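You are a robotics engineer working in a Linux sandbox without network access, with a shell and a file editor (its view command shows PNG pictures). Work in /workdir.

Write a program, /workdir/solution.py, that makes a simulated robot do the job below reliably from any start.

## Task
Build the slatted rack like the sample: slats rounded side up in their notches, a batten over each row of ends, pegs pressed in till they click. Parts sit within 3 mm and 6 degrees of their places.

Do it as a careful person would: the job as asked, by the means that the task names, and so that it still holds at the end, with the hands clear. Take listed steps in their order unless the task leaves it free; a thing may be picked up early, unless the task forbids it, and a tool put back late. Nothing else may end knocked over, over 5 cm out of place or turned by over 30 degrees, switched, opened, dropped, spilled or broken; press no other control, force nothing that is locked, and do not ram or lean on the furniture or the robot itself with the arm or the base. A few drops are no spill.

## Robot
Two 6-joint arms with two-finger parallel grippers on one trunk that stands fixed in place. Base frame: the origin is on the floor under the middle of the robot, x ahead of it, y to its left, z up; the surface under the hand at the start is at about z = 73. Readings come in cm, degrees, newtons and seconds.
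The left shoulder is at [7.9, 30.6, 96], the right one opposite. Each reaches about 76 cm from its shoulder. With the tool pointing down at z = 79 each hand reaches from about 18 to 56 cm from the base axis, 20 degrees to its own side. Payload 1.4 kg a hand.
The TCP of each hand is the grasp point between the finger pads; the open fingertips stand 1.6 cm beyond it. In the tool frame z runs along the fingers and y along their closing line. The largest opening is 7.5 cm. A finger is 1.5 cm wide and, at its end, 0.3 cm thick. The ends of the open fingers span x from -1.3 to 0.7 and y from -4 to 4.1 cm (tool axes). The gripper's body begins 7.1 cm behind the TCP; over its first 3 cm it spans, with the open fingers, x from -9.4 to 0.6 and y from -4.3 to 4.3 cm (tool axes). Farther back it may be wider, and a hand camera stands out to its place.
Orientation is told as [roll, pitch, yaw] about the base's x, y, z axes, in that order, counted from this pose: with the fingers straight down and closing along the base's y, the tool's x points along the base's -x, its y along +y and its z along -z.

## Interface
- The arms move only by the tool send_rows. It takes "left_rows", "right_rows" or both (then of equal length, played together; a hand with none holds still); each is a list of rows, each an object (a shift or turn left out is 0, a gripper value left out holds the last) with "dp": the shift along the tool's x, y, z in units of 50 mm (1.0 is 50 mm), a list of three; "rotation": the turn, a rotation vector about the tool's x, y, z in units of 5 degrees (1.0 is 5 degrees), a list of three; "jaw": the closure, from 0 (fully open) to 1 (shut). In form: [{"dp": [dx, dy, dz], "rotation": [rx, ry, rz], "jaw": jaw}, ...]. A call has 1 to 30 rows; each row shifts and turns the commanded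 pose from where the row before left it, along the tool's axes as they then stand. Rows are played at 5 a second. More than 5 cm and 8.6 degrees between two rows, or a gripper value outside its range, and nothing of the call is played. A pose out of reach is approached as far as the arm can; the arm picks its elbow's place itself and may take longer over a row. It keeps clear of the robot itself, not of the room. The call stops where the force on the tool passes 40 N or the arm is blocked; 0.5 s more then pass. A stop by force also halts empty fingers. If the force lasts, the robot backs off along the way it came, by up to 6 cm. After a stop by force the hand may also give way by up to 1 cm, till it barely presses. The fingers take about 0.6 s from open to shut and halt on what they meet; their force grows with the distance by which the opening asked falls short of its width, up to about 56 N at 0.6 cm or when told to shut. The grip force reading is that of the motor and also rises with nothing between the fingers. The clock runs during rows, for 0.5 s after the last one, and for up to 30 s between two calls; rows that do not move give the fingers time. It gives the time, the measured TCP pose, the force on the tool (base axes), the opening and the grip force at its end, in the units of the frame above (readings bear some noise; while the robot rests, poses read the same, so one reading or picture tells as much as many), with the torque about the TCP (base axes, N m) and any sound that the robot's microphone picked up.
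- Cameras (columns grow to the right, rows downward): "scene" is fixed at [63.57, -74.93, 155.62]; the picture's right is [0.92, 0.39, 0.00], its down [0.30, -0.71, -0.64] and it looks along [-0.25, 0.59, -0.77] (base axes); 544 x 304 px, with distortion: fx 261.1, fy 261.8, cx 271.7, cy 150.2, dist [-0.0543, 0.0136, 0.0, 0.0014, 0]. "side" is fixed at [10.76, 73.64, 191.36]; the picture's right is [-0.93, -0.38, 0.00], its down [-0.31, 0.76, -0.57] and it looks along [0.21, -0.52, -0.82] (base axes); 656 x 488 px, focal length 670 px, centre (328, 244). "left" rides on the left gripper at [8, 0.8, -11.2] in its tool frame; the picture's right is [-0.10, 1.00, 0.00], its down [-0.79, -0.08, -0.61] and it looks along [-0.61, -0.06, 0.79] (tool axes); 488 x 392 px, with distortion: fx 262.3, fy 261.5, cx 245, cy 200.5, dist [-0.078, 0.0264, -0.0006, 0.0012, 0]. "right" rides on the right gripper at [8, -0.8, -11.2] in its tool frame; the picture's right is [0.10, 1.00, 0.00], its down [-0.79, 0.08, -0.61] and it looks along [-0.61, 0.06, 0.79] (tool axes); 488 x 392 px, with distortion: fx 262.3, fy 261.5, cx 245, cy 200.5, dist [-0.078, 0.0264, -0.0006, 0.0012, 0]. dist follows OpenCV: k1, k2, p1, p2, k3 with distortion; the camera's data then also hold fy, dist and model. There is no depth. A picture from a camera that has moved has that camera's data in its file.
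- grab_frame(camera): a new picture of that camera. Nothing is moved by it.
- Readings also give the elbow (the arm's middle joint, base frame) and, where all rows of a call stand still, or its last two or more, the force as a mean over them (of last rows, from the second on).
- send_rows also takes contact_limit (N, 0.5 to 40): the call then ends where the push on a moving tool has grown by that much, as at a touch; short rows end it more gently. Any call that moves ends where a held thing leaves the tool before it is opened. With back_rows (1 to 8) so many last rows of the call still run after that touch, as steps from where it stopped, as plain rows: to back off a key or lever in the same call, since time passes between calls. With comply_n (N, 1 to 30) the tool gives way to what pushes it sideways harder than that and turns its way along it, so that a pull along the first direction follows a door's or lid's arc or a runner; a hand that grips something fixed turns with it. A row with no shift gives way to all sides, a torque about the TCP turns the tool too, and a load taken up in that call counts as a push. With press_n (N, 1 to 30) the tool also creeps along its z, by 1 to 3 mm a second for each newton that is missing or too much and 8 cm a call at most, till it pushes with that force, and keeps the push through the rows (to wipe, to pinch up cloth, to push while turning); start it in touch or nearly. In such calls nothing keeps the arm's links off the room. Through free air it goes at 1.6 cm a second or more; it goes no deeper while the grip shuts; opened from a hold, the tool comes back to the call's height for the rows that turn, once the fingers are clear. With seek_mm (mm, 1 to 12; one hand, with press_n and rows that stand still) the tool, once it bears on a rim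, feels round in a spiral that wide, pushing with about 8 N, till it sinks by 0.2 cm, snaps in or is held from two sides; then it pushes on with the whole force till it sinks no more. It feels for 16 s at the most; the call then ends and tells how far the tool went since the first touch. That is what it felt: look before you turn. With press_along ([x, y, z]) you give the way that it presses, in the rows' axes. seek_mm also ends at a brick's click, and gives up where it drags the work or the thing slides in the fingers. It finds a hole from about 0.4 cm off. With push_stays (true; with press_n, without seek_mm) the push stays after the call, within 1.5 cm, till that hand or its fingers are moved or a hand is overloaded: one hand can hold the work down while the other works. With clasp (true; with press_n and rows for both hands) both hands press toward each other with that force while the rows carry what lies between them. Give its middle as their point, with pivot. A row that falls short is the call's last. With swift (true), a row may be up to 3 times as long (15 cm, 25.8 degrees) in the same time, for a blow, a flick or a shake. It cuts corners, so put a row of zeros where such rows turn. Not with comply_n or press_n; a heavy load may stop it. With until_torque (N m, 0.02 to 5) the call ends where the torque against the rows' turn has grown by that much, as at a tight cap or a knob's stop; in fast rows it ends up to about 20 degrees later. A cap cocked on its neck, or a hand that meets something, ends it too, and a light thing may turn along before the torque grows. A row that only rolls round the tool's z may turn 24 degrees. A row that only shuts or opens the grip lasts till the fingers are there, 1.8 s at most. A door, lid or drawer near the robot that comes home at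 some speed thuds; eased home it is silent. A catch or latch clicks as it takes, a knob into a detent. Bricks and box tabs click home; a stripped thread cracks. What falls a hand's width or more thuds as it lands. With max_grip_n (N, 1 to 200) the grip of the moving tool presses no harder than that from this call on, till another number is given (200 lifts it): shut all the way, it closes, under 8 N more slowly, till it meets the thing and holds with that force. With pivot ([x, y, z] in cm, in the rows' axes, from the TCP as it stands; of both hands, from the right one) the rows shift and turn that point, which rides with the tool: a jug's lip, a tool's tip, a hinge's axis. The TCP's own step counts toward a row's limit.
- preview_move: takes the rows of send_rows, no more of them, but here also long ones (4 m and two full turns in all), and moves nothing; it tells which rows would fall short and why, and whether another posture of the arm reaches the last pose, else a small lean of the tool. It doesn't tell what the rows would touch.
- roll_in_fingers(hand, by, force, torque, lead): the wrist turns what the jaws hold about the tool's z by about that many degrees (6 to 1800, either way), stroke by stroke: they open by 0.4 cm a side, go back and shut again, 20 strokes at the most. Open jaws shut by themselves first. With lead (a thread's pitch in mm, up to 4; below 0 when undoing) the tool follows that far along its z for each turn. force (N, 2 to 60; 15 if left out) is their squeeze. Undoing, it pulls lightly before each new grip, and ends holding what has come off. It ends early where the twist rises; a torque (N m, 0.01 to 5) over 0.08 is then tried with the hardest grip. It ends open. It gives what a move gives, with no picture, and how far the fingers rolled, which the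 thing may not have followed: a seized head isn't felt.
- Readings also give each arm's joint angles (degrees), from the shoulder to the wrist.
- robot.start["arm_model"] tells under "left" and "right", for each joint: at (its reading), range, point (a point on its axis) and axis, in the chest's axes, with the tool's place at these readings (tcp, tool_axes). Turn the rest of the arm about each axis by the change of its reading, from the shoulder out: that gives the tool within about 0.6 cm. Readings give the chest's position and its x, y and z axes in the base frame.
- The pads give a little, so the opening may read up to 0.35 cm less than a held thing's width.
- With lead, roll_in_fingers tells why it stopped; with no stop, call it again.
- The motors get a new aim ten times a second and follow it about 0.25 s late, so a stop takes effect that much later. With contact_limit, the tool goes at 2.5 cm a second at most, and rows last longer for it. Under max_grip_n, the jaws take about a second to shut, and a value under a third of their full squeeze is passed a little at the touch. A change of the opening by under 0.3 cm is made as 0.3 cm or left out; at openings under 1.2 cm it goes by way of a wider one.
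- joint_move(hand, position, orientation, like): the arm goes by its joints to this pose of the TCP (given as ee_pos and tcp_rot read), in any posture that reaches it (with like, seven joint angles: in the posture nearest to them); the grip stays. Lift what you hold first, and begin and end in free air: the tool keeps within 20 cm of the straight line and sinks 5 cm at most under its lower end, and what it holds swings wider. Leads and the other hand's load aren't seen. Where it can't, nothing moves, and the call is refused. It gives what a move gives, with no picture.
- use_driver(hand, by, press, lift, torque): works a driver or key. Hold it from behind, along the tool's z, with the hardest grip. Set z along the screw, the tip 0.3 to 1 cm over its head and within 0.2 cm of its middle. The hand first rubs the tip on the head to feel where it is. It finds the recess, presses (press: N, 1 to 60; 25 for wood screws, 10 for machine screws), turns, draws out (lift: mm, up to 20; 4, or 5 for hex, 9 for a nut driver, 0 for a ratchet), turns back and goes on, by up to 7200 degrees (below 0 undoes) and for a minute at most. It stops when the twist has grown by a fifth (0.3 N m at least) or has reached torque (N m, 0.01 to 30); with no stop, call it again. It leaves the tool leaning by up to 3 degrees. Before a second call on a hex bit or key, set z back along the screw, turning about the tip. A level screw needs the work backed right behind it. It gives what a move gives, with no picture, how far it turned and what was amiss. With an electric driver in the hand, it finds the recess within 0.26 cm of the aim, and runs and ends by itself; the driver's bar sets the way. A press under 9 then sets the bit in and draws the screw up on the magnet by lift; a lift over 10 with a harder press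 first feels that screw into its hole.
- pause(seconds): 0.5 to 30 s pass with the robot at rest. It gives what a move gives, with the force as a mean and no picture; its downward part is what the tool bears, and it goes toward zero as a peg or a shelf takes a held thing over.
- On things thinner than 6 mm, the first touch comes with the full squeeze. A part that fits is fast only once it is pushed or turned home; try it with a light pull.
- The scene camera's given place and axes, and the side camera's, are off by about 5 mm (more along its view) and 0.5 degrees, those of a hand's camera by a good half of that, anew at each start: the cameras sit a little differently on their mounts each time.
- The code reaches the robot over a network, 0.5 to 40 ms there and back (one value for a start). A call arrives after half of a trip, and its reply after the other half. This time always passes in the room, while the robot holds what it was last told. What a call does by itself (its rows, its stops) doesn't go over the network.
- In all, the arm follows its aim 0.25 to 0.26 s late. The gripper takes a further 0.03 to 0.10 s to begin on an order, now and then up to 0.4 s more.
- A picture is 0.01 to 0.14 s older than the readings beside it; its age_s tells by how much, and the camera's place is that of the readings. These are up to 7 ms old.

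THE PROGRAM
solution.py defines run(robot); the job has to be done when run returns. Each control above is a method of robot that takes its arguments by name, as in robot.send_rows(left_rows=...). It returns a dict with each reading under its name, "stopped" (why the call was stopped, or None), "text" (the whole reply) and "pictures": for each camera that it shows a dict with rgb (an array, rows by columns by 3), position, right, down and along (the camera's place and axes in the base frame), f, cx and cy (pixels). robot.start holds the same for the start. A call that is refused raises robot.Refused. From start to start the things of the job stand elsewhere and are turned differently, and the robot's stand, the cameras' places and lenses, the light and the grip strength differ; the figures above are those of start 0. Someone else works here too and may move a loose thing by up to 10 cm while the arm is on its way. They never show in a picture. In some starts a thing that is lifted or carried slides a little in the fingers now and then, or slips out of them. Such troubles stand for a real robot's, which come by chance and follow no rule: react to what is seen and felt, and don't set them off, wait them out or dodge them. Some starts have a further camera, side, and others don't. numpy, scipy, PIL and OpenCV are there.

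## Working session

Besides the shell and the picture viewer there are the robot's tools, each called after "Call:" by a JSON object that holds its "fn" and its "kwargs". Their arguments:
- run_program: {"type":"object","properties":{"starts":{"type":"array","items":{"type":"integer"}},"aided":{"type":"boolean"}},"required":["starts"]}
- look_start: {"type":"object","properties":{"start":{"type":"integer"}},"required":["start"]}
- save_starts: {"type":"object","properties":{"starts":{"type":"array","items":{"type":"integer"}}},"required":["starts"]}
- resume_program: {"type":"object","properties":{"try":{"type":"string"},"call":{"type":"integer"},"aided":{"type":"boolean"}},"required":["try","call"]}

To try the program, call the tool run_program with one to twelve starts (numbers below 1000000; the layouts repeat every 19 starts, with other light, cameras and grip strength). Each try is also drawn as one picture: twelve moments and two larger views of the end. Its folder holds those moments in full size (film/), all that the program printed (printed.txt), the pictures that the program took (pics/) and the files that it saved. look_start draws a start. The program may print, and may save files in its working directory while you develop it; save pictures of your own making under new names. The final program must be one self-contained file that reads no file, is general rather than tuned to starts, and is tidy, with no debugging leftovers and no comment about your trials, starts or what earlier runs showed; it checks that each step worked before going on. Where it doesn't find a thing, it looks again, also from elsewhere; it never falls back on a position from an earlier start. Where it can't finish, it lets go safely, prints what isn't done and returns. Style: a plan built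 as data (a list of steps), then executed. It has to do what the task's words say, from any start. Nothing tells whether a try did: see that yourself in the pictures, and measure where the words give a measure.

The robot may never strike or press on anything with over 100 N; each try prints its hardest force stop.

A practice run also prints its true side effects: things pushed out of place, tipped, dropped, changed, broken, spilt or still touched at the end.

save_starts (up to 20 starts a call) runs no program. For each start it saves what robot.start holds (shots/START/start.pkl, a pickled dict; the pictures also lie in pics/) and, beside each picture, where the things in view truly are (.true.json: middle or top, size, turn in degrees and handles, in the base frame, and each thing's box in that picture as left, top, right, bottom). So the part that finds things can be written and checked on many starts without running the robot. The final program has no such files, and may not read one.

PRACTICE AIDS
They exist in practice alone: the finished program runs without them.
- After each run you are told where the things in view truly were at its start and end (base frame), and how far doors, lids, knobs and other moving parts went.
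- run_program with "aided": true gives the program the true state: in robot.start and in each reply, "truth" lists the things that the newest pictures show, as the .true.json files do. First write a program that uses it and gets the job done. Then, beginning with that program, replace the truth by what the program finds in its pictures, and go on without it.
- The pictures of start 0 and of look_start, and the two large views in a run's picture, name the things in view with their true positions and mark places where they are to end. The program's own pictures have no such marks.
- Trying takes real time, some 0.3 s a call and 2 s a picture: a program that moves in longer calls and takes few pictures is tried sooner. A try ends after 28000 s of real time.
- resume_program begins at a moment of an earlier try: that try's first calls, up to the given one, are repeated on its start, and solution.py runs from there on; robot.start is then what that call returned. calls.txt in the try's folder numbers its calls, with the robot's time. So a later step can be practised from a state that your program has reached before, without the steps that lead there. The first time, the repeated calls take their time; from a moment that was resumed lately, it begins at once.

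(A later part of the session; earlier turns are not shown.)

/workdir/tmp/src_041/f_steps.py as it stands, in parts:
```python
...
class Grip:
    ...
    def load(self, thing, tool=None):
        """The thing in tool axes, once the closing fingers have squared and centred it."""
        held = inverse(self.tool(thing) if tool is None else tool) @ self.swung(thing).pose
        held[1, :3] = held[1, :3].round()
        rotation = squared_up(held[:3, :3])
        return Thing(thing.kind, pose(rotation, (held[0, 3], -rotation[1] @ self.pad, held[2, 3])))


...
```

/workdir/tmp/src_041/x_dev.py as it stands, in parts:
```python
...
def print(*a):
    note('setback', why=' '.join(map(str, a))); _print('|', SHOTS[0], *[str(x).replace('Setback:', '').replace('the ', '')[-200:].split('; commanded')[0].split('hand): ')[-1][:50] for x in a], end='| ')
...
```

View /workdir/tmp/a.png

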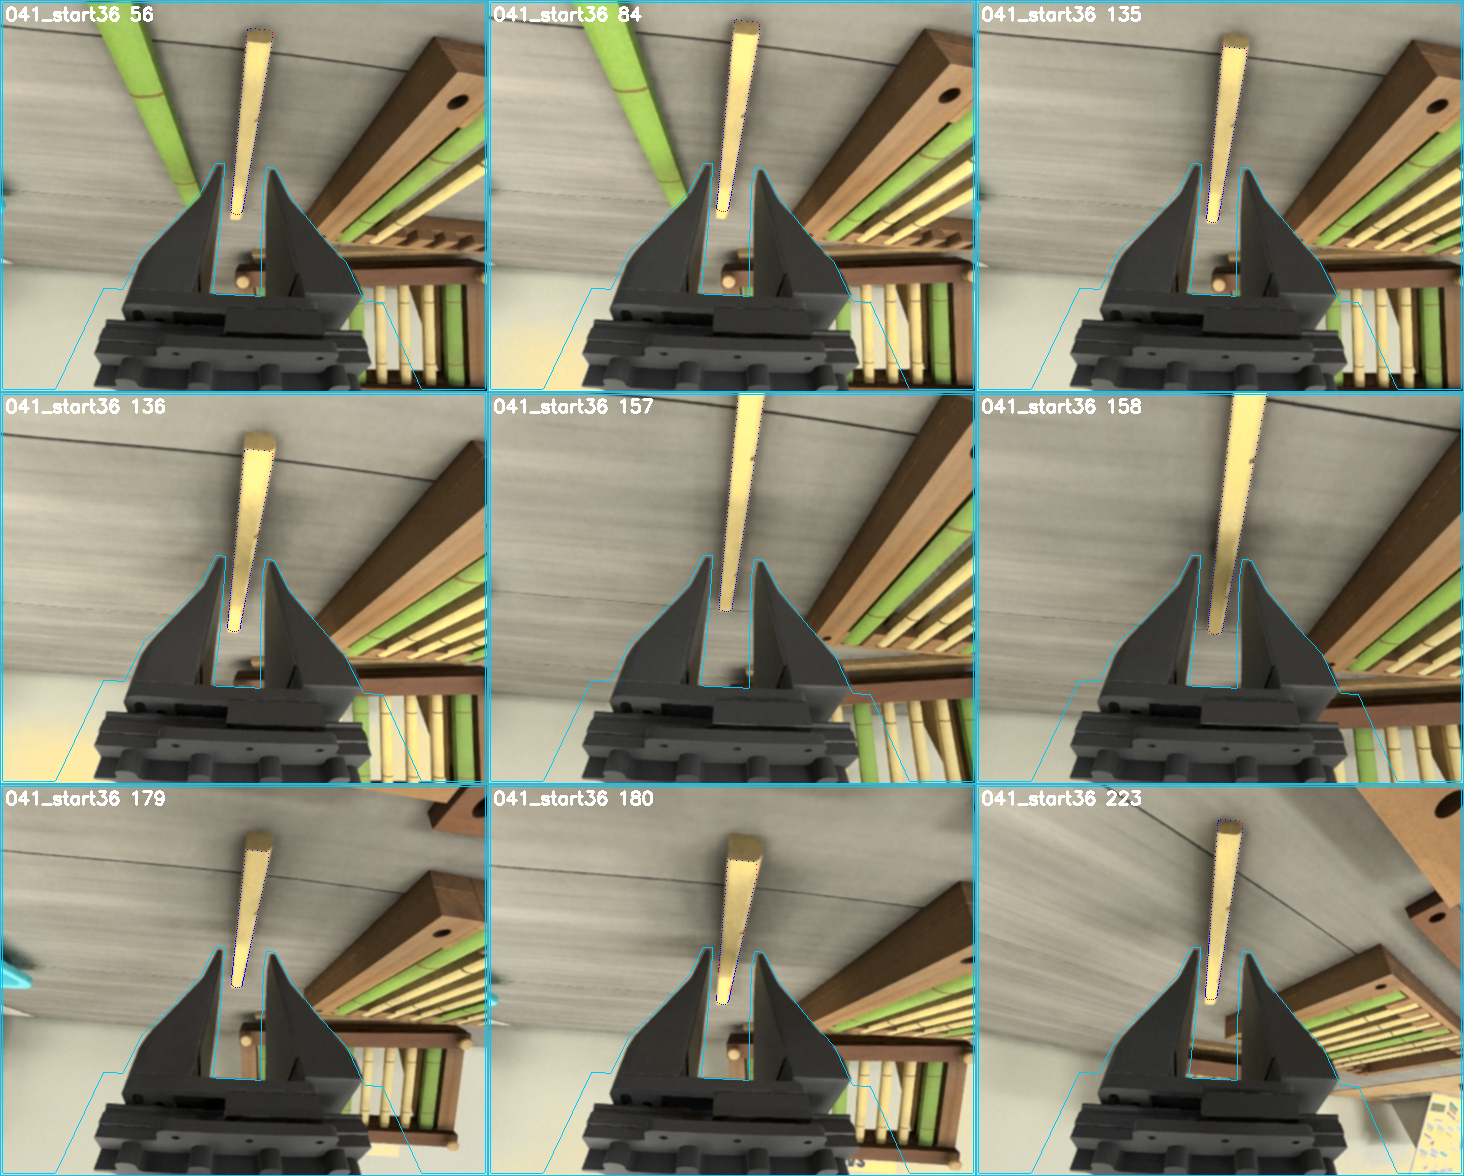

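```bash
cd /workdir && python tmp/log.py 041_start36 list 136 136 send 2>/dev/null | cut -c1-200 | head -30; echo; python tmp/log.py 041_start36 list 158 158 send 2>/dev/null | cut -c1-200 | head -24; cat src/d_arm.py
```

```text
136 send right 9 t706.0 [ 41.19 -17.42  74.61] o2.48 F[-2.0, -1.2, 2.8] ["right joints allow a turn about the tool's z of: [100.0, -140.0]"]
136 send right 4 t707.4 [ 41.16 -17.38  74.57] o2.48 F[-2.6, -0.1, 3.1] ["right joints allow a turn about the tool's z of: [100.0, -140.0]"]
136 send right 3 t708.5 [ 41.15 -17.4   74.55] o2.48 F[-2.2, 0.3, 10.1] ["right joints allow a turn about the tool's z of: [100.0, -140.0]"]
136 send right 2 t709.4 [ 41.14 -17.43  74.53] o2.46 F[-3.4, 0.5, 8.2] ["right joints allow a turn about the tool's z of: [100.0, -140.0]"]
136 send right 3 t710.5 [ 41.15 -17.43  74.47] o2.48 F[-1.9, 0.8, 12.3] ["right joints allow a turn about the tool's z of: [100.0, -140.0]"]
136 send right 3 t711.7 [ 41.12 -17.45  74.49] o2.46 F[-2.0, 0.2, 12.4] ["right joints allow a turn about the tool's z of: [100.0, -140.0]"]
136 send right 1 t712.4 [ 41.1  -17.44  74.48] o2.46 F[-1.7, 0.8, 11.4] ["right joints allow a turn about the tool's z of: [100.0, -140.0]"]
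136 send right 3 t713.7 [ 41.07 -17.52  74.49] o1.09 F[-0.9, -0.1, 8.9] ["right joints allow a turn about the tool's z of: [100.0, -140.0]"]
136 send right 12 t716.7 [ 40.75 -17.7   77.82] o1.09 F[-0.8, -0.8, -1.0] ["right joints allow a turn about the tool's z of: [100.0, -140.0]"]
136 send right 25 t722.4 [ 39.09 -20.21  78.85] o1.09 F[0.2, 0.5, 0.4] ["right joints allow a turn about the tool's z of: [110.0, -130.0]"]
136 send right 5 t723.9 [ 39.53 -20.05  75.45] o1.09 F[-1.1, 0.3, 1.4] ["right joints allow a turn about the tool's z of: [110.0, -140.0]"]
136 send right 3 t725.1 [ 39.36 -20.05  74.84] o1.09 F[-2.0, -0.3, 2.0] ["right joints allow a turn about the tool's z of: [110.0, -130.0]"]
136 send right 3 t726.4 [ 39.38 -19.79  75.18] o2.48 F[-2.1, -1.7, 2.7] ["right joints allow a turn about the tool's z of: [110.0, -130.0]"]
136 send right 5 t727.9 [ 38.36 -22.36  76.7 ] o2.49 F[0.0, 0.0, -2.0] ["right joints allow a turn about the tool's z of: [110.0, -130.0]"]
136 send right 8 t730.0 [ 38.6  -22.43  81.25] o2.49 F[0.4, -0.2, -1.3] ["right joints allow a turn about the tool's z of: [110.0, -130.0]"]
136 send right 13 t735.1 [ 29.09 -36.03  99.05] o2.49 F[1.7, 0.6, -0.8] ["right joints allow a turn about the tool's z of: [140.0, -100.0]"]
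136 send left 2 t736.8 [29.08 36.02 98.98] o1.78 F[-0.5, 0.2, -1.1] ["left joints allow a turn about the tool's z of: [100.0, -150.0]"]
136 send right 3 t738.6 [ 27.31 -42.03  94.55] o0.0 F[0.4, 0.0, 0.2] ["right joints allow a turn about the tool's z of: [150.0, -100.0]"]

158 send right 9 t851.3 [ 43.8  -18.38  74.51] o2.58 F[-3.2, -2.9, 6.5] ["right joints allow a turn about the tool's z of: [100.0, -130.0]"]
158 send right 13 t857.8 [ 29.14 -35.96  98.93] o2.6 F[1.5, 0.9, 1.9] ["right joints allow a turn about the tool's z of: [140.0, -100.0]"]
158 send left 2 t859.4 [29.06 36.09 99.13] o0.0 F[0.4, 1.6, -0.5] ["left joints allow a turn about the tool's z of: [100.0, -150.0]"]
158 send right 3 t861.3 [ 27.16 -41.91  94.86] o0.0 F[-0.1, 0.0, 0.7] ["right joints allow a turn about the tool's z of: [150.0, -100.0]"]

# ---------------------------------------------------------------- the arms

JOINTS = [0, 1, 3, 4, 5, 6]      # of the seven angles in a reading, those that move


class Chain:
    """The kinematics of one arm, as its motors tell them."""

    def __init__(self, model, chest):
        self.home = np.radians(model["at"])[JOINTS]
        self.limits = np.radians(model["range"])[JOINTS].T
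        self.points = apply(chest, np.array(model["point"])[JOINTS])
        axes = np.array(model["axis"])[JOINTS] @ chest[:3, :3].T
        self.axes = axes / norm(axes, axis=1, keepdims=True)
        self.tool = chest @ pose(squared_up(np.array(model["tool_axes"]).T), model["tcp"])
        self.screws = np.zeros((6, 4, 4))
        for screw, point, axis in zip(self.screws, self.points, self.axes):
            screw[:3, :3], screw[:3, 3] = np.cross(np.eye(3), axis), np.cross(point, axis)

    def links(self, q):
        angle = (q - self.home)[:, None, None]
        steps = np.eye(4) + np.sin(angle) * self.screws
        steps += (1 - np.cos(angle)) * (self.screws @ self.screws)
        return np.array(list(itertools.accumulate(steps, np.matmul)))

    def forward(self, q):
        return self.links(q)[-1] @ self.tool

    def jacobian(self, q):
        """The tool's pose and how it shifts and turns with each joint."""
        links = self.links(q)
        tool = links[-1] @ self.tool
        axes = (links[:, :3, :3] @ self.axes[:, :, None])[..., 0]
        points = (links[:, :3, :3] @ self.points[:, :, None])[..., 0] + links[:, :3, 3]
        return tool, np.vstack([np.cross(axes, tool[:3, 3] - points).T, axes.T])

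    def solve(self, target, q):
        """The joint angles for a pose, sought from q, and by how much they miss it."""
        weight = np.array([1, 1, 1, 15, 15, 15])
        for _ in range(30):
            tool, jacobian = self.jacobian(q)
            rotation = cv2.Rodrigues(target[:3, :3] @ tool[:3, :3].T)[0][:, 0]
            error = np.r_[target[:3, 3] - tool[:3, 3], rotation] * weight
            jacobian = jacobian * weight[:, None]
            step = np.linalg.solve(jacobian.T @ jacobian + 0.3 * np.eye(6), jacobian.T @ error)
            last, q = q, np.clip(q + step * min(1, 0.4 / (abs(step).max() + 1e-12)), *self.limits)
            if abs(q - last).max() < 2e-5:
                break
        return q, norm(error)


class Errors:
    """How the true joints and camera differ from the readings: learnt from pictures."""

    DOUBT = np.r_[np.radians([0.6, 0.6, 0.6, 2, 2, 3]),      # joint offsets
                  0.3, 0.3, 0.3, np.radians([0.4] * 3),      # camera mount
                  np.radians([0.05, 0.08, 0.3, 0.1])]        # give of three joints, play of the first
    USUAL = np.r_[np.zeros(12), np.radians([0.06, 0.06, 0.35, -0.15])]

    def __init__(self, chain, mount):
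        self.chain, self.given_mount, self.values = chain, mount, self.USUAL

    def weight_torques(self, q):
        links = self.chain.links(q)
        points = (links[:, :3, :3] @ self.chain.points[:, :, None])[..., 0] + links[:, :3, 3]
        axis = links[1, :3, :3] @ self.chain.axes[1]
        hand = apply(links[-1] @ self.chain.tool, (-3, 0, -8))
        centres = np.array([points[1] + points[2], points[2] + points[3], points[3] + hand]) / 2
        centres, weights = np.vstack([centres, hand]), np.array([14, 10, 8, 9]) / 100
        lever = np.cross((0, 0, -1), axis)
        signs = self.chain.axes[1:4] @ self.chain.axes[1]
        return signs * [weights[i:] @ (centres[i:] - points[i + 1]) @ lever for i in range(3)]

    def joint_errors(self, q, drive, values):
        errors = values[:6].copy()
        errors[1:4] += values[12:15] * self.weight_torques(q)
        errors[0] += values[15] * drive
        return errors

    def tool(self, q, drive=0.0, values=None):
        values = self.values if values is None else values
        return self.chain.forward(q + self.joint_errors(q, drive, values))

    def mount(self, values=None):
        return self.given_mount @ twist((self.values if values is None else values)[6:12])


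FRICTION = np.radians([0.25, 0.75, 0.55, 0.42, 0.42, 0.38])
USUAL_LEAD = np.array([-FRICTION, FRICTION])
STIFFNESS = np.array([8000, 8000, 8000, 1000, 1000, 1000])       # N cm per radian
MOST_BEND = np.array([0.14, 0.165, 0.11, 0.125])                 # more counts as a blocked arm
WRIST_BEND, MOST_SLANT = 0.08, 0.3                               # radians; N per N
BRISK, EASY, SLOW = 1.0, 0.5, 0.12
BASE_PLATE = (16.4, 43.5, 85.2)      # its front, sides and top, with the room that the robot keeps
GRIPPER_HULL = box(np.linspace(-8.9, 0.5, 5), (-1, 0, 1), np.linspace(-12, -3.2, 5))
CAMERA_HULL = turned((4, 1), (7.2, 1.9), (9.8, 1.5), (10.4, 0)) - (0, 0, 11.5)


def outside(beyond):
    """The least distance from a box, of points that lie this far beyond its faces."""
    return (norm(beyond.clip(0), axis=-1) + beyond.max(-1).clip(None, 0)).min()


def within(tolerance, one, other, points):
    """Whether the points of a body agree between two poses, to a tolerance for each axis."""
    return norm((apply(one, points) - apply(other, points)) / tolerance, axis=1).max() < 1


class Arm:
    """One arm: its joints as read (q) and as commanded (aim), its load, the upward force on it."""

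    def __init__(self, robot, side):
        start = robot.start
        self.robot, self.side, self.sign = robot, side, 1 if side == "left" else -1
        chest = pose(squared_up(np.array(start["chest axes"]).T), start["chest position"])
        self.chain = Chain(start["arm_model"][side], chest)
        self.parking = hand_pose((29, 36 * self.sign, 99), lean=8)
        self.q, self.drive, self.clicked = self.chain.home, 0.0, False
        self.read(start)
        picture = robot.grab_frame(camera=side)["pictures"][side]
        mount = inverse(self.chain.forward(self.q)) @ camera_pose(picture)
        self.errors = Errors(self.chain, mount)
        self.aim, self.lead = None, USUAL_LEAD
        self.load, self.tried = None, []

    def read(self, reply):
        angles = Rotation.from_euler("xyz", reply[f"{self.side}_tcp_rot"], degrees=True)
        self.note_tool(pose(angles.as_matrix(), reply[f"{self.side}_ee_pos"]) @ FINGERS_DOWN,
                       np.radians(reply[f"{self.side}_joint angles"])[JOINTS])
        self.opening, self.reply = reply[f"{self.side}_opening"], reply
        self.upthrust = reply[f"{self.side}_ft_force"][2]
        self.clicked |= bool(re.search("heard:.*(snap|click)", reply["text"]))

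    def note_tool(self, tool, angles):
        """Refines the joint angles by the tool's reading, and follows the first joint's play."""
        last, self.q = self.q, self.chain.solve(tool, angles)[0]
        self.drive = np.clip(self.drive + (self.q[0] - last[0]) / -Errors.USUAL[15], -1, 1)

    @property
    def tool(self):
        return self.errors.tool(self.q, self.drive)

    def joints_for(self, target):
        """The readings at which the tool is truly at a pose, or None if it is out of reach."""
        offset = apply(target, (-4.4, 0, -16.6)) - self.chain.points[0]
        bearing = np.arctan2(offset[1], offset[0])
        ahead = target @ FINGERS_DOWN
        roll = (bearing - np.arctan2(-ahead[0, 1], ahead[1, 1]) + np.pi) % (2 * np.pi) - np.pi
        if norm(offset[:2]) > 62 or abs(roll) > 2.4:
            return None
        guess = np.array([-self.sign * bearing, 0.5, 1.6, 0.8, np.pi / 2, -self.sign * roll])
        q, miss = self.chain.solve(target, guess)
        q = q - self.errors.joint_errors(q, 0, self.errors.values)
        return q if miss < 0.02 and self.slack(q) > 0 else None

    def slack(self, q):
        """How many degrees the joints are from their limits and the elbow from being straight."""
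        (low, high), both = self.chain.limits, np.array([q, q + self.errors.values[:6]])
        return np.degrees(min((both - low).min(), (high - both).min(), (q[2] - 0.27) / 2)) - 3

    def base_gap(self, q, opening):
        """How far the hand is from where the robot would stop it to spare its own base."""
        hull = np.vstack([GRIPPER_HULL * (1, 4.4 + opening / 5, 1), CAMERA_HULL])
        return outside(abs(apply(self.chain.forward(q), hull)) - BASE_PLATE)

    def send(self, rows, **options):
        self.read(self.robot.send_rows(**{f"{self.side}_rows": rows}, **options))
        if self.reply["stopped"] or re.search("out of reach|short", self.reply["text"]):
            self.aim = None
            raise Setback(self.reply["stopped"] or f"the {self.side} arm fell short")

    def play(self, aims, pace, opening=None, rows_per_call=30):
        """Takes the command through these joint angles, easing into and out of each."""
        rows, limits = [], np.array([4, 0.14]) * pace
        for last, aim in zip([self.aim, *aims], aims):
            for count in itertools.count(1):
                shares = (1 - np.cos(np.linspace(0, np.pi, count + 1))) / 2
                poses = [self.chain.forward(last + (aim - last) * share) for share in shares]
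                steps = np.array([untwist(inverse(a) @ b) for a, b in zip(poses, poses[1:])])
                if (norm(steps.reshape(-1, 2, 3), axis=2) < limits).all():
                    break
            rows += [{"dp": list(s[:3] / 5), "rotation": list(np.degrees(s[3:]) / 5)} for s in steps]
        if opening is not None:
            rows[0]["jaw"] = 1 - opening / FULL_OPENING
        self.aim = aims[-1]
        for i in range(0, len(rows), rows_per_call):
            self.send(rows[i:i + rows_per_call])

    def reach(self, goals, pace, opening=None, touching=False):
        """Leads the joints to these goals in turn, commanding them beyond by what friction holds.

        What they then still lack teaches the lead for next time, unless the hand touches a thing.
        """
        play = self.errors.values[15] * np.eye(6)[0]
        aims, last, drive = [], self.q, self.drive
        for goal in goals:
            way = np.clip((goal - last - play * drive) / 0.001, -1, 1)
            drive += abs(way[0]) * (np.sign(way[0]) - drive)
            lead = self.lead.mean(0) + way * (self.lead[1] - self.lead[0]) / 2
            aims += [last + lead, goal - play * drive + lead]
            last = goal - play * drive
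        self.play(aims, pace, opening)
        lack, high = last - self.q, (self.tool - self.errors.tool(goals[-1]))[2, 3]
        propped = high > 0.5 and self.upthrust > 6
        if abs(lack).max() > 0.2 or not touching and (abs(lack).max() > 0.08 or propped):
            self.aim = None
            raise Setback(f"the {self.side} arm is held back")
        if not touching:
            lead = self.lead + lack.clip(-0.01, 0.01) * (0.45 + 0.15 * np.array([-way, way]))
            self.lead = lead.clip(USUAL_LEAD - 0.02, USUAL_LEAD + 0.02)

    def move(self, targets, pace=SLOW, **options):
        """Moves the tool through poses that lie a few centimetres apart at the most."""
        goals = [self.joints_for(target) for target in targets]
        if any(goal is None for goal in goals):
            raise Setback(f"the {self.side} arm does not reach")
        self.reach(goals, pace, **options)

    def settle(self, target, points, tolerance):
        """Moves on to a pose till these points (in tool axes) read within the tolerance."""
        for _ in range(4):
            if not within(tolerance, self.tool, target, points):
                self.move([target])

    def bend(self, q, point, force):
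        """By how much the soft joints must be overdriven to push down with a point of the tool.

        Where the wrist is too weak for that, the push slants a little along the hand.
        """
        tool, jacobian = self.chain.jacobian(q)
        moves = jacobian[:3] + np.cross(jacobian[3:].T, tool[:3, :3] @ point).T
        out = np.cross(jacobian[3:, 1], (0, 0, 1)) @ moves / STIFFNESS
        down = -force * moves[2] / STIFFNESS
        slant = (np.clip(down[3], -WRIST_BEND, WRIST_BEND) - down[3]) / out[3]
        return down + out * np.clip(slant, -MOST_SLANT * force, MOST_SLANT * force)

    def strength(self, q, point):
        """The hardest push in a posture that does not count as a blocked arm."""
        return next(force for force in range(32, 0, -1)
                    if (abs(self.bend(q, point, force)[:4]) < MOST_BEND).all())

    def push(self, point, force):
        bend = self.bend(self.q, point, force)
        aim = self.q + self.lead.mean(0) + np.tanh(bend / FRICTION) * FRICTION + bend
        self.play([aim], 0.2, rows_per_call=3)

    def grip(self, opening, **options):
        still = {"dp": [0, 0, 0]}
        self.send([{**still, "jaw": 1 - opening / FULL_OPENING}, still, still], **options)

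    def go_by_joints(self, tool):
        """Moves through free air to a pose as it reads, after which the command is known."""
        angles = Rotation.from_matrix((tool @ FINGERS_DOWN)[:3, :3]).as_euler("xyz", degrees=True)
        self.read(self.robot.joint_move(hand=self.side, position=list(tool[:3, 3]),
                                        orientation=list(angles),
                                        like=self.reply[f"{self.side}_joint angles"]))
        self.aim = self.chain.solve(tool, self.q)[0]

    def back_off(self, height):
        """Rises into free air and takes up the command anew, as after a stop."""
        rise = int(height - self.tool[2, 3])
        if rise > 0:
            rows = [{"dp": list(self.tool[2, :3] / 5)}] * rise
            self.read(self.robot.send_rows(**{f"{self.side}_rows": rows}))
        bending = max(0, 0.8 - self.q[2]) * np.array([0, -0.5, 1, -0.5, 0, 0])
        try:
            self.go_by_joints(self.chain.forward(self.q + bending))
        except self.robot.Refused:
            self.go_by_joints(self.parking)

    def look(self):
        picture = self.robot.grab_frame(camera=self.side)["pictures"][self.side]
        self.note_tool(camera_pose(picture) @ inverse(self.errors.given_mount), self.q)
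        return Sight(self, picture)


class Sight(View):
    """A hand camera's view, with the readings that it was taken at."""

    def __init__(self, arm, picture):
        super().__init__(picture, None)
        self.arm, self.q, self.drive, self.opening = arm, arm.q, arm.drive, arm.opening
        self.place()

    def place(self):
        self.tool, mount = self.arm.errors.tool(self.q, self.drive), self.arm.errors.mount()
        self.pose = self.tool @ mount
        hand = finger_solids(self.opening, FINGER) + [PALM]
        self.hidden = self.cover([apply(inverse(mount), solid) for solid in hand])
```

```bash
cd /workdir && grep -l "off its flat" runs/*/printed.txt | while read f; do echo $f $(grep -c "off its flat" $f) $(grep "off its flat" $f | awk '{print $3}' | tr '\n' ' ') $(tail -1 $f | cut -c1-30); done; grep -h "left the tool" runs/0[34]*/printed.txt | wc -l; cat tmp/mk.py; cat src/x_dev.py; ls tmp/*.py | tr '\n' ' '
```

```text
runs/041_start36/printed.txt 1 15+0] [stock 18: 15+0] | 28 held th
0
"""python tmp/mk.py [RUN 'step name' [nth]] [extra.py]: builds the dev solution.py"""
import sys,glob,pickle
args=[a for a in sys.argv[1:] if not a.endswith('.py')]
s=''.join(open(f).read() for f in sorted(glob.glob('/workdir/src/[a-x]_*.py')))
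if args:
    d=(glob.glob(f'/workdir/runs/{args[0]}') or sorted(glob.glob(f'/workdir/runs/{args[0]}*')))[0]; L=pickle.load(open(d+'/log.pkl','rb'))
    st=[e for e in L if e['tag']=='place' and e['name'].startswith(args[1])][int(args[2]) if len(args)>2 else 0]['state']
    s+=f"STATE = pickle.loads({pickle.dumps(st)!r})\n"; print('resume',d.split('/')[-1],'call',st['call'])
s+=''.join(open(a).read() for a in sys.argv[1:] if a.endswith('.py'))
compile(s,'solution.py','exec'); open('/workdir/solution.py','w').write(s)
import pickle, time, traceback
LOG, SHOTS = [], [0]
def note(tag, **kw):
    LOG.append(dict(tag=tag, shot=SHOTS[0], **kw))
def dump():
    pickle.dump(LOG, open('log.pkl', 'wb'))
_look, _fit, _send, _reach = Arm.look, fit, Arm.send, Arm.reach
def look(self):
    s = _look(self); SHOTS[0] += 1; s.number = SHOTS[0]
    note('look', real=time.time(), side=self.side, q=s.q, drive=s.drive, opening=s.opening, truth=self.reply.get('truth'))
    return s
def fit(views, thing, others, doubt, reach, riders=()):
    v = views[0]; seen = _fit(views, thing, others, doubt, reach, riders)
    note('fit', number=v.number, side=v.arm.side, view=v.pose, mount=v.arm.errors.mount(), opening=v.opening, kind=thing.kind, guess=thing.pose, pose=seen.pose,
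         score=seen.score, certainty=seen.certainty, others=[(o.kind, o.pose) for o in others], doubt=doubt, reach=reach, riders=[(o.kind, o.pose) for o in riders])
    return seen
def send(self, rows, **options):
    try: _send(self, rows, **options)
    finally:
        r = self.reply; text = [l for l in r['text'].split('\n') if not l.startswith(('left_', 'right_', 'chest', 'clock', 'stops so far'))]
        note('send', side=self.side, rows=len(rows), clock=r['clock'], q=self.q, aim=self.aim, tool=self.tool, opening=self.opening, force=r[self.side + '_ft_force'], text=text, truth=r.get('truth'))
def reach(self, goals, pace, opening=None, touching=False):
    q0 = self.q; _reach(self, goals, pace, opening, touching)
    note('reach', side=self.side, q0=q0, goal=goals[-1], q=self.q, drive=self.drive, lead=self.lead.copy(), pace=pace, touching=touching, miss=self.tool[:3, 3] - self.errors.tool(goals[-1])[:3, 3])
Arm.look, Arm.send, Arm.reach = look, send, reach
CALLS, STATE = [0], None
class Counting:
    def __init__(self, robot): self.robot, self.start, self.Refused = robot, robot.start, robot.Refused
    def __getattr__(self, name):
        def call(**kw):
            CALLS[0] += 1; return getattr(self.robot, name)(**kw)
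        return call
def state_of(b):
    return dict(call=CALLS[0], arms=[(a.errors.values, a.lead.copy(), a.drive) for a in b.arms], frame=b.frame.pose, built={p.name: w for p, w in b.built.items()}, loose=[(t.kind, t.pose) for t in b.loose], table=b.table, outline=b.outline, clicked=[p.name for p in b.clicked], site=b.site)
_Bench, _stock, _run, _print = Bench, take_stock, run, print
def Bench(robot):
    b = _Bench(robot)
    if STATE:
        named = {p.name: p for p in PLACES}
        for a, (values, lead, drive) in zip(b.arms, STATE['arms']): a.errors.values, a.lead, a.drive = values, lead, drive
        b.frame, b.built = Thing('frame', STATE['frame']), {named[n]: w for n, w in STATE['built'].items()}
        b.clicked = {named[n] for n in STATE.get('clicked', [])}
        b.loose, b.table, b.outline = [Thing(*t) for t in STATE['loose']], STATE['table'], STATE['outline']
        b.site = STATE.get('site', STATE['frame'])
    return b
def take_stock(bench):
    _stock(bench)
    note('stock', table=bench.table, clutter=bench.clutter, things=[(t.kind, t.pose, t.score, t.astray) for t in bench.things()], errors=[a.errors.values for a in bench.arms])
    _print(f'[stock {SHOTS[0]}: {len(bench.loose)}+{len(bench.built)}]', end=' ')
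def logged(step):
    def call(bench, *what):
        note('place', name=step.__name__ + ' ' + what[0].name, state=state_of(bench)); step(bench, *what); pass
    call.__name__ = step.__name__; return call
for _name in {step[0].__name__ for step in PLAN}: globals()[_name] = logged(globals()[_name])
PLAN = [(globals()[step.__name__], *what) for step, *what in PLAN]
def print(*a):
    note('setback', why=' '.join(map(str, a))); _print('|', SHOTS[0], *[str(x).replace('Setback:', '').replace('the ', '')[-200:].split('; commanded')[0].split('hand): ')[-1][:50] for x in a], end='| ')
def run(robot):
    note('start', start=robot.start); CALLS[0] = STATE['call'] if STATE else 0
    try: _run(Counting(robot))
    except Exception: _print(traceback.format_exc()[-900:])
    finally: dump()
tmp/bench_fit.py tmp/blk.py tmp/blk2.py tmp/c_vision_old.py tmp/cal.py tmp/dry.py tmp/e.py tmp/e1.py tmp/e2.py tmp/e40.py tmp/e41.py tmp/ed.py tmp/far.py tmp/fit1.py tmp/g1.py tmp/g2.py tmp/g3.py tmp/geo.py tmp/geofit.py tmp/lay.py tmp/lib.py tmp/log.py tmp/ls.py tmp/m.py tmp/mk.py tmp/p1.py tmp/p10.py tmp/p2.py tmp/p9.py tmp/pr.py tmp/pr2.py tmp/press.py tmp/probe.py tmp/r.py tmp/r1.py tmp/rect.py tmp/refit.py tmp/scores.py tmp/sh.py tmp/st.py tmp/stock.py tmp/str.py tmp/t.py tmp/t1.py tmp/t10.py tmp/t11.py tmp/t12.py tmp/t13.py tmp/t14.py tmp/t2.py tmp/t3.py tmp/t4.py tmp/t5.py tmp/t6.py tmp/t7.py tmp/t8.py tmp/t9.py tmp/u1.py tmp/u2.py tmp/u3.py tmp/u4.py tmp/u5.py tmp/u6.py tmp/u7.py tmp/u8.py tmp/v1.py tmp/v2.py tmp/v3.py tmp/v4.py tmp/v5.py tmp/v6.py tmp/v7.py tmp/w1.py tmp/w2.py tmp/w3.py tmp/w4.py tmp/w5.py tmp/zoom.py 
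```

```bash
cd /workdir && grep -l "flat side\|lay off" runs/*/printed.txt | while read f; do echo $f $(grep -o "[a-z]* slat lay off" $f | awk '{print $1}' | tr '\n' ' ') ; done; echo; python - <<'E'
import glob,pickle,numpy as np
for d in sorted(glob.glob('runs/0[2-4]*')):
    try: L=pickle.load(open(d+'/log.pkl','rb'))
    except Exception: continue
    step=None; out=[]
    for e in L:
        if e['tag']=='place': step=e['name']
        if e['tag']=='setback' and 'left the tool' in e['why'] and step and 'slat' in step: out.append((e['shot'],step.split()[2]))
        if e['tag']=='rings' and e['marks'][1]<0.09: out.append(('R',e['shot'],np.round(e['marks'].astype(float),2).tolist()))
    if out: print(d,out)
E
cat tmp/probe.py | head -40; cat tmp/p10.py | head -30
```

```text
runs/041_start36/printed.txt pale pale pale pale pale

runs/027_start5 [(18, '1')]
runs/034_start15 [(68, '6'), (99, '7')]
runs/034_start16 [(115, '6')]
runs/035_start20 [(27, '2')]
runs/037_start20 [(70, '8')]
runs/039_start15 [(72, '4')]
runs/039_start20 [(67, '6')]
runs/041_start28 [(59, '5'), (95, '8')]
runs/041_start33 [(42, '4')]
runs/041_start36 [(28, '2'), ('R', 136, [0.04, 0.02, 0.38]), ('R', 158, [0.05, 0.02, 0.57]), ('R', 180, [0.02, 0.02, 0.27]), ('R', 202, [0.02, 0.02, 0.15]), ('R', 245, [0.03, 0.02, 0.55]), ('R', 267, [0.03, 0.04, 0.59])]
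def run(robot):
    import time
    arms=[Arm(robot,'right'),Arm(robot,'left')]
    for a in arms: a.go_by_joints(a.parking)
    rng=np.random.default_rng(0); out=[]; t0=time.time()
    for arm in arms[:1]:
        n=0
        while n<700 and time.time()-t0<700:
            tool=hand_pose((rng.uniform(15,28),rng.uniform(-50,25),rng.uniform(74,81)),rng.uniform(-180,180),rng.uniform(-40,50))
            q=arm.joints_for(tool)
            if q is None: continue
            out_tool=shift(9,0,4)@tool; q1=arm.joints_for(out_tool)
            if q1 is None: continue
            qs=[*np.linspace(arm.aim,q1,9),*np.linspace(q1,q,20)[1:]]
            P=[arm.chain.forward(x) for x in qs]
            rows=[{"dp":list(s[:3]/5),"rotation":list(np.degrees(s[3:])/5)} for s in (untwist(inverse(a)@b) for a,b in zip(P,P[1:]))]
            try: text=robot.preview_move(right_rows=rows)['text']
            except robot.Refused as e: text='REFUSED '+str(e)
            out.append((np.array(qs),text)); n+=1
    pickle.dump((out,robot.start),open('probe.pkl','wb')); _print(len(out),time.time()-t0)
exec(open('/workdir/tmp/log.py').read().split("if __name__")[0])
np.set_printoptions(precision=2,suppress=True,linewidth=200)
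D=[];F=[];T=[]
for run in sorted(os.path.basename(r) for r in glob.glob('runs/039*')+glob.glob('runs/040*')+glob.glob('runs/037*')):
    L,_=load(run); S=[e for e in L if e['tag'] in('send','rest')]
    for i,e in enumerate(S[:-1]):
        if e['tag']=='rest' and S[i+1]['tag']=='send':
            a,b=S[i-1],S[i+1]; D.append(b['tool'][:3,3]-a['tool'][:3,3]); F.append((a['force'][2],b['force'][2])); T.append(b['clock']-a['clock'])
D=np.array(D);F=np.array(F)
print(len(D),D.mean(0),D.std(0),abs(D).max(0)); print(np.percentile(F,[0,10,25,50,75,90,100],axis=0).T); print(np.round(T[-8:],2),np.round(T[:8],2))
```

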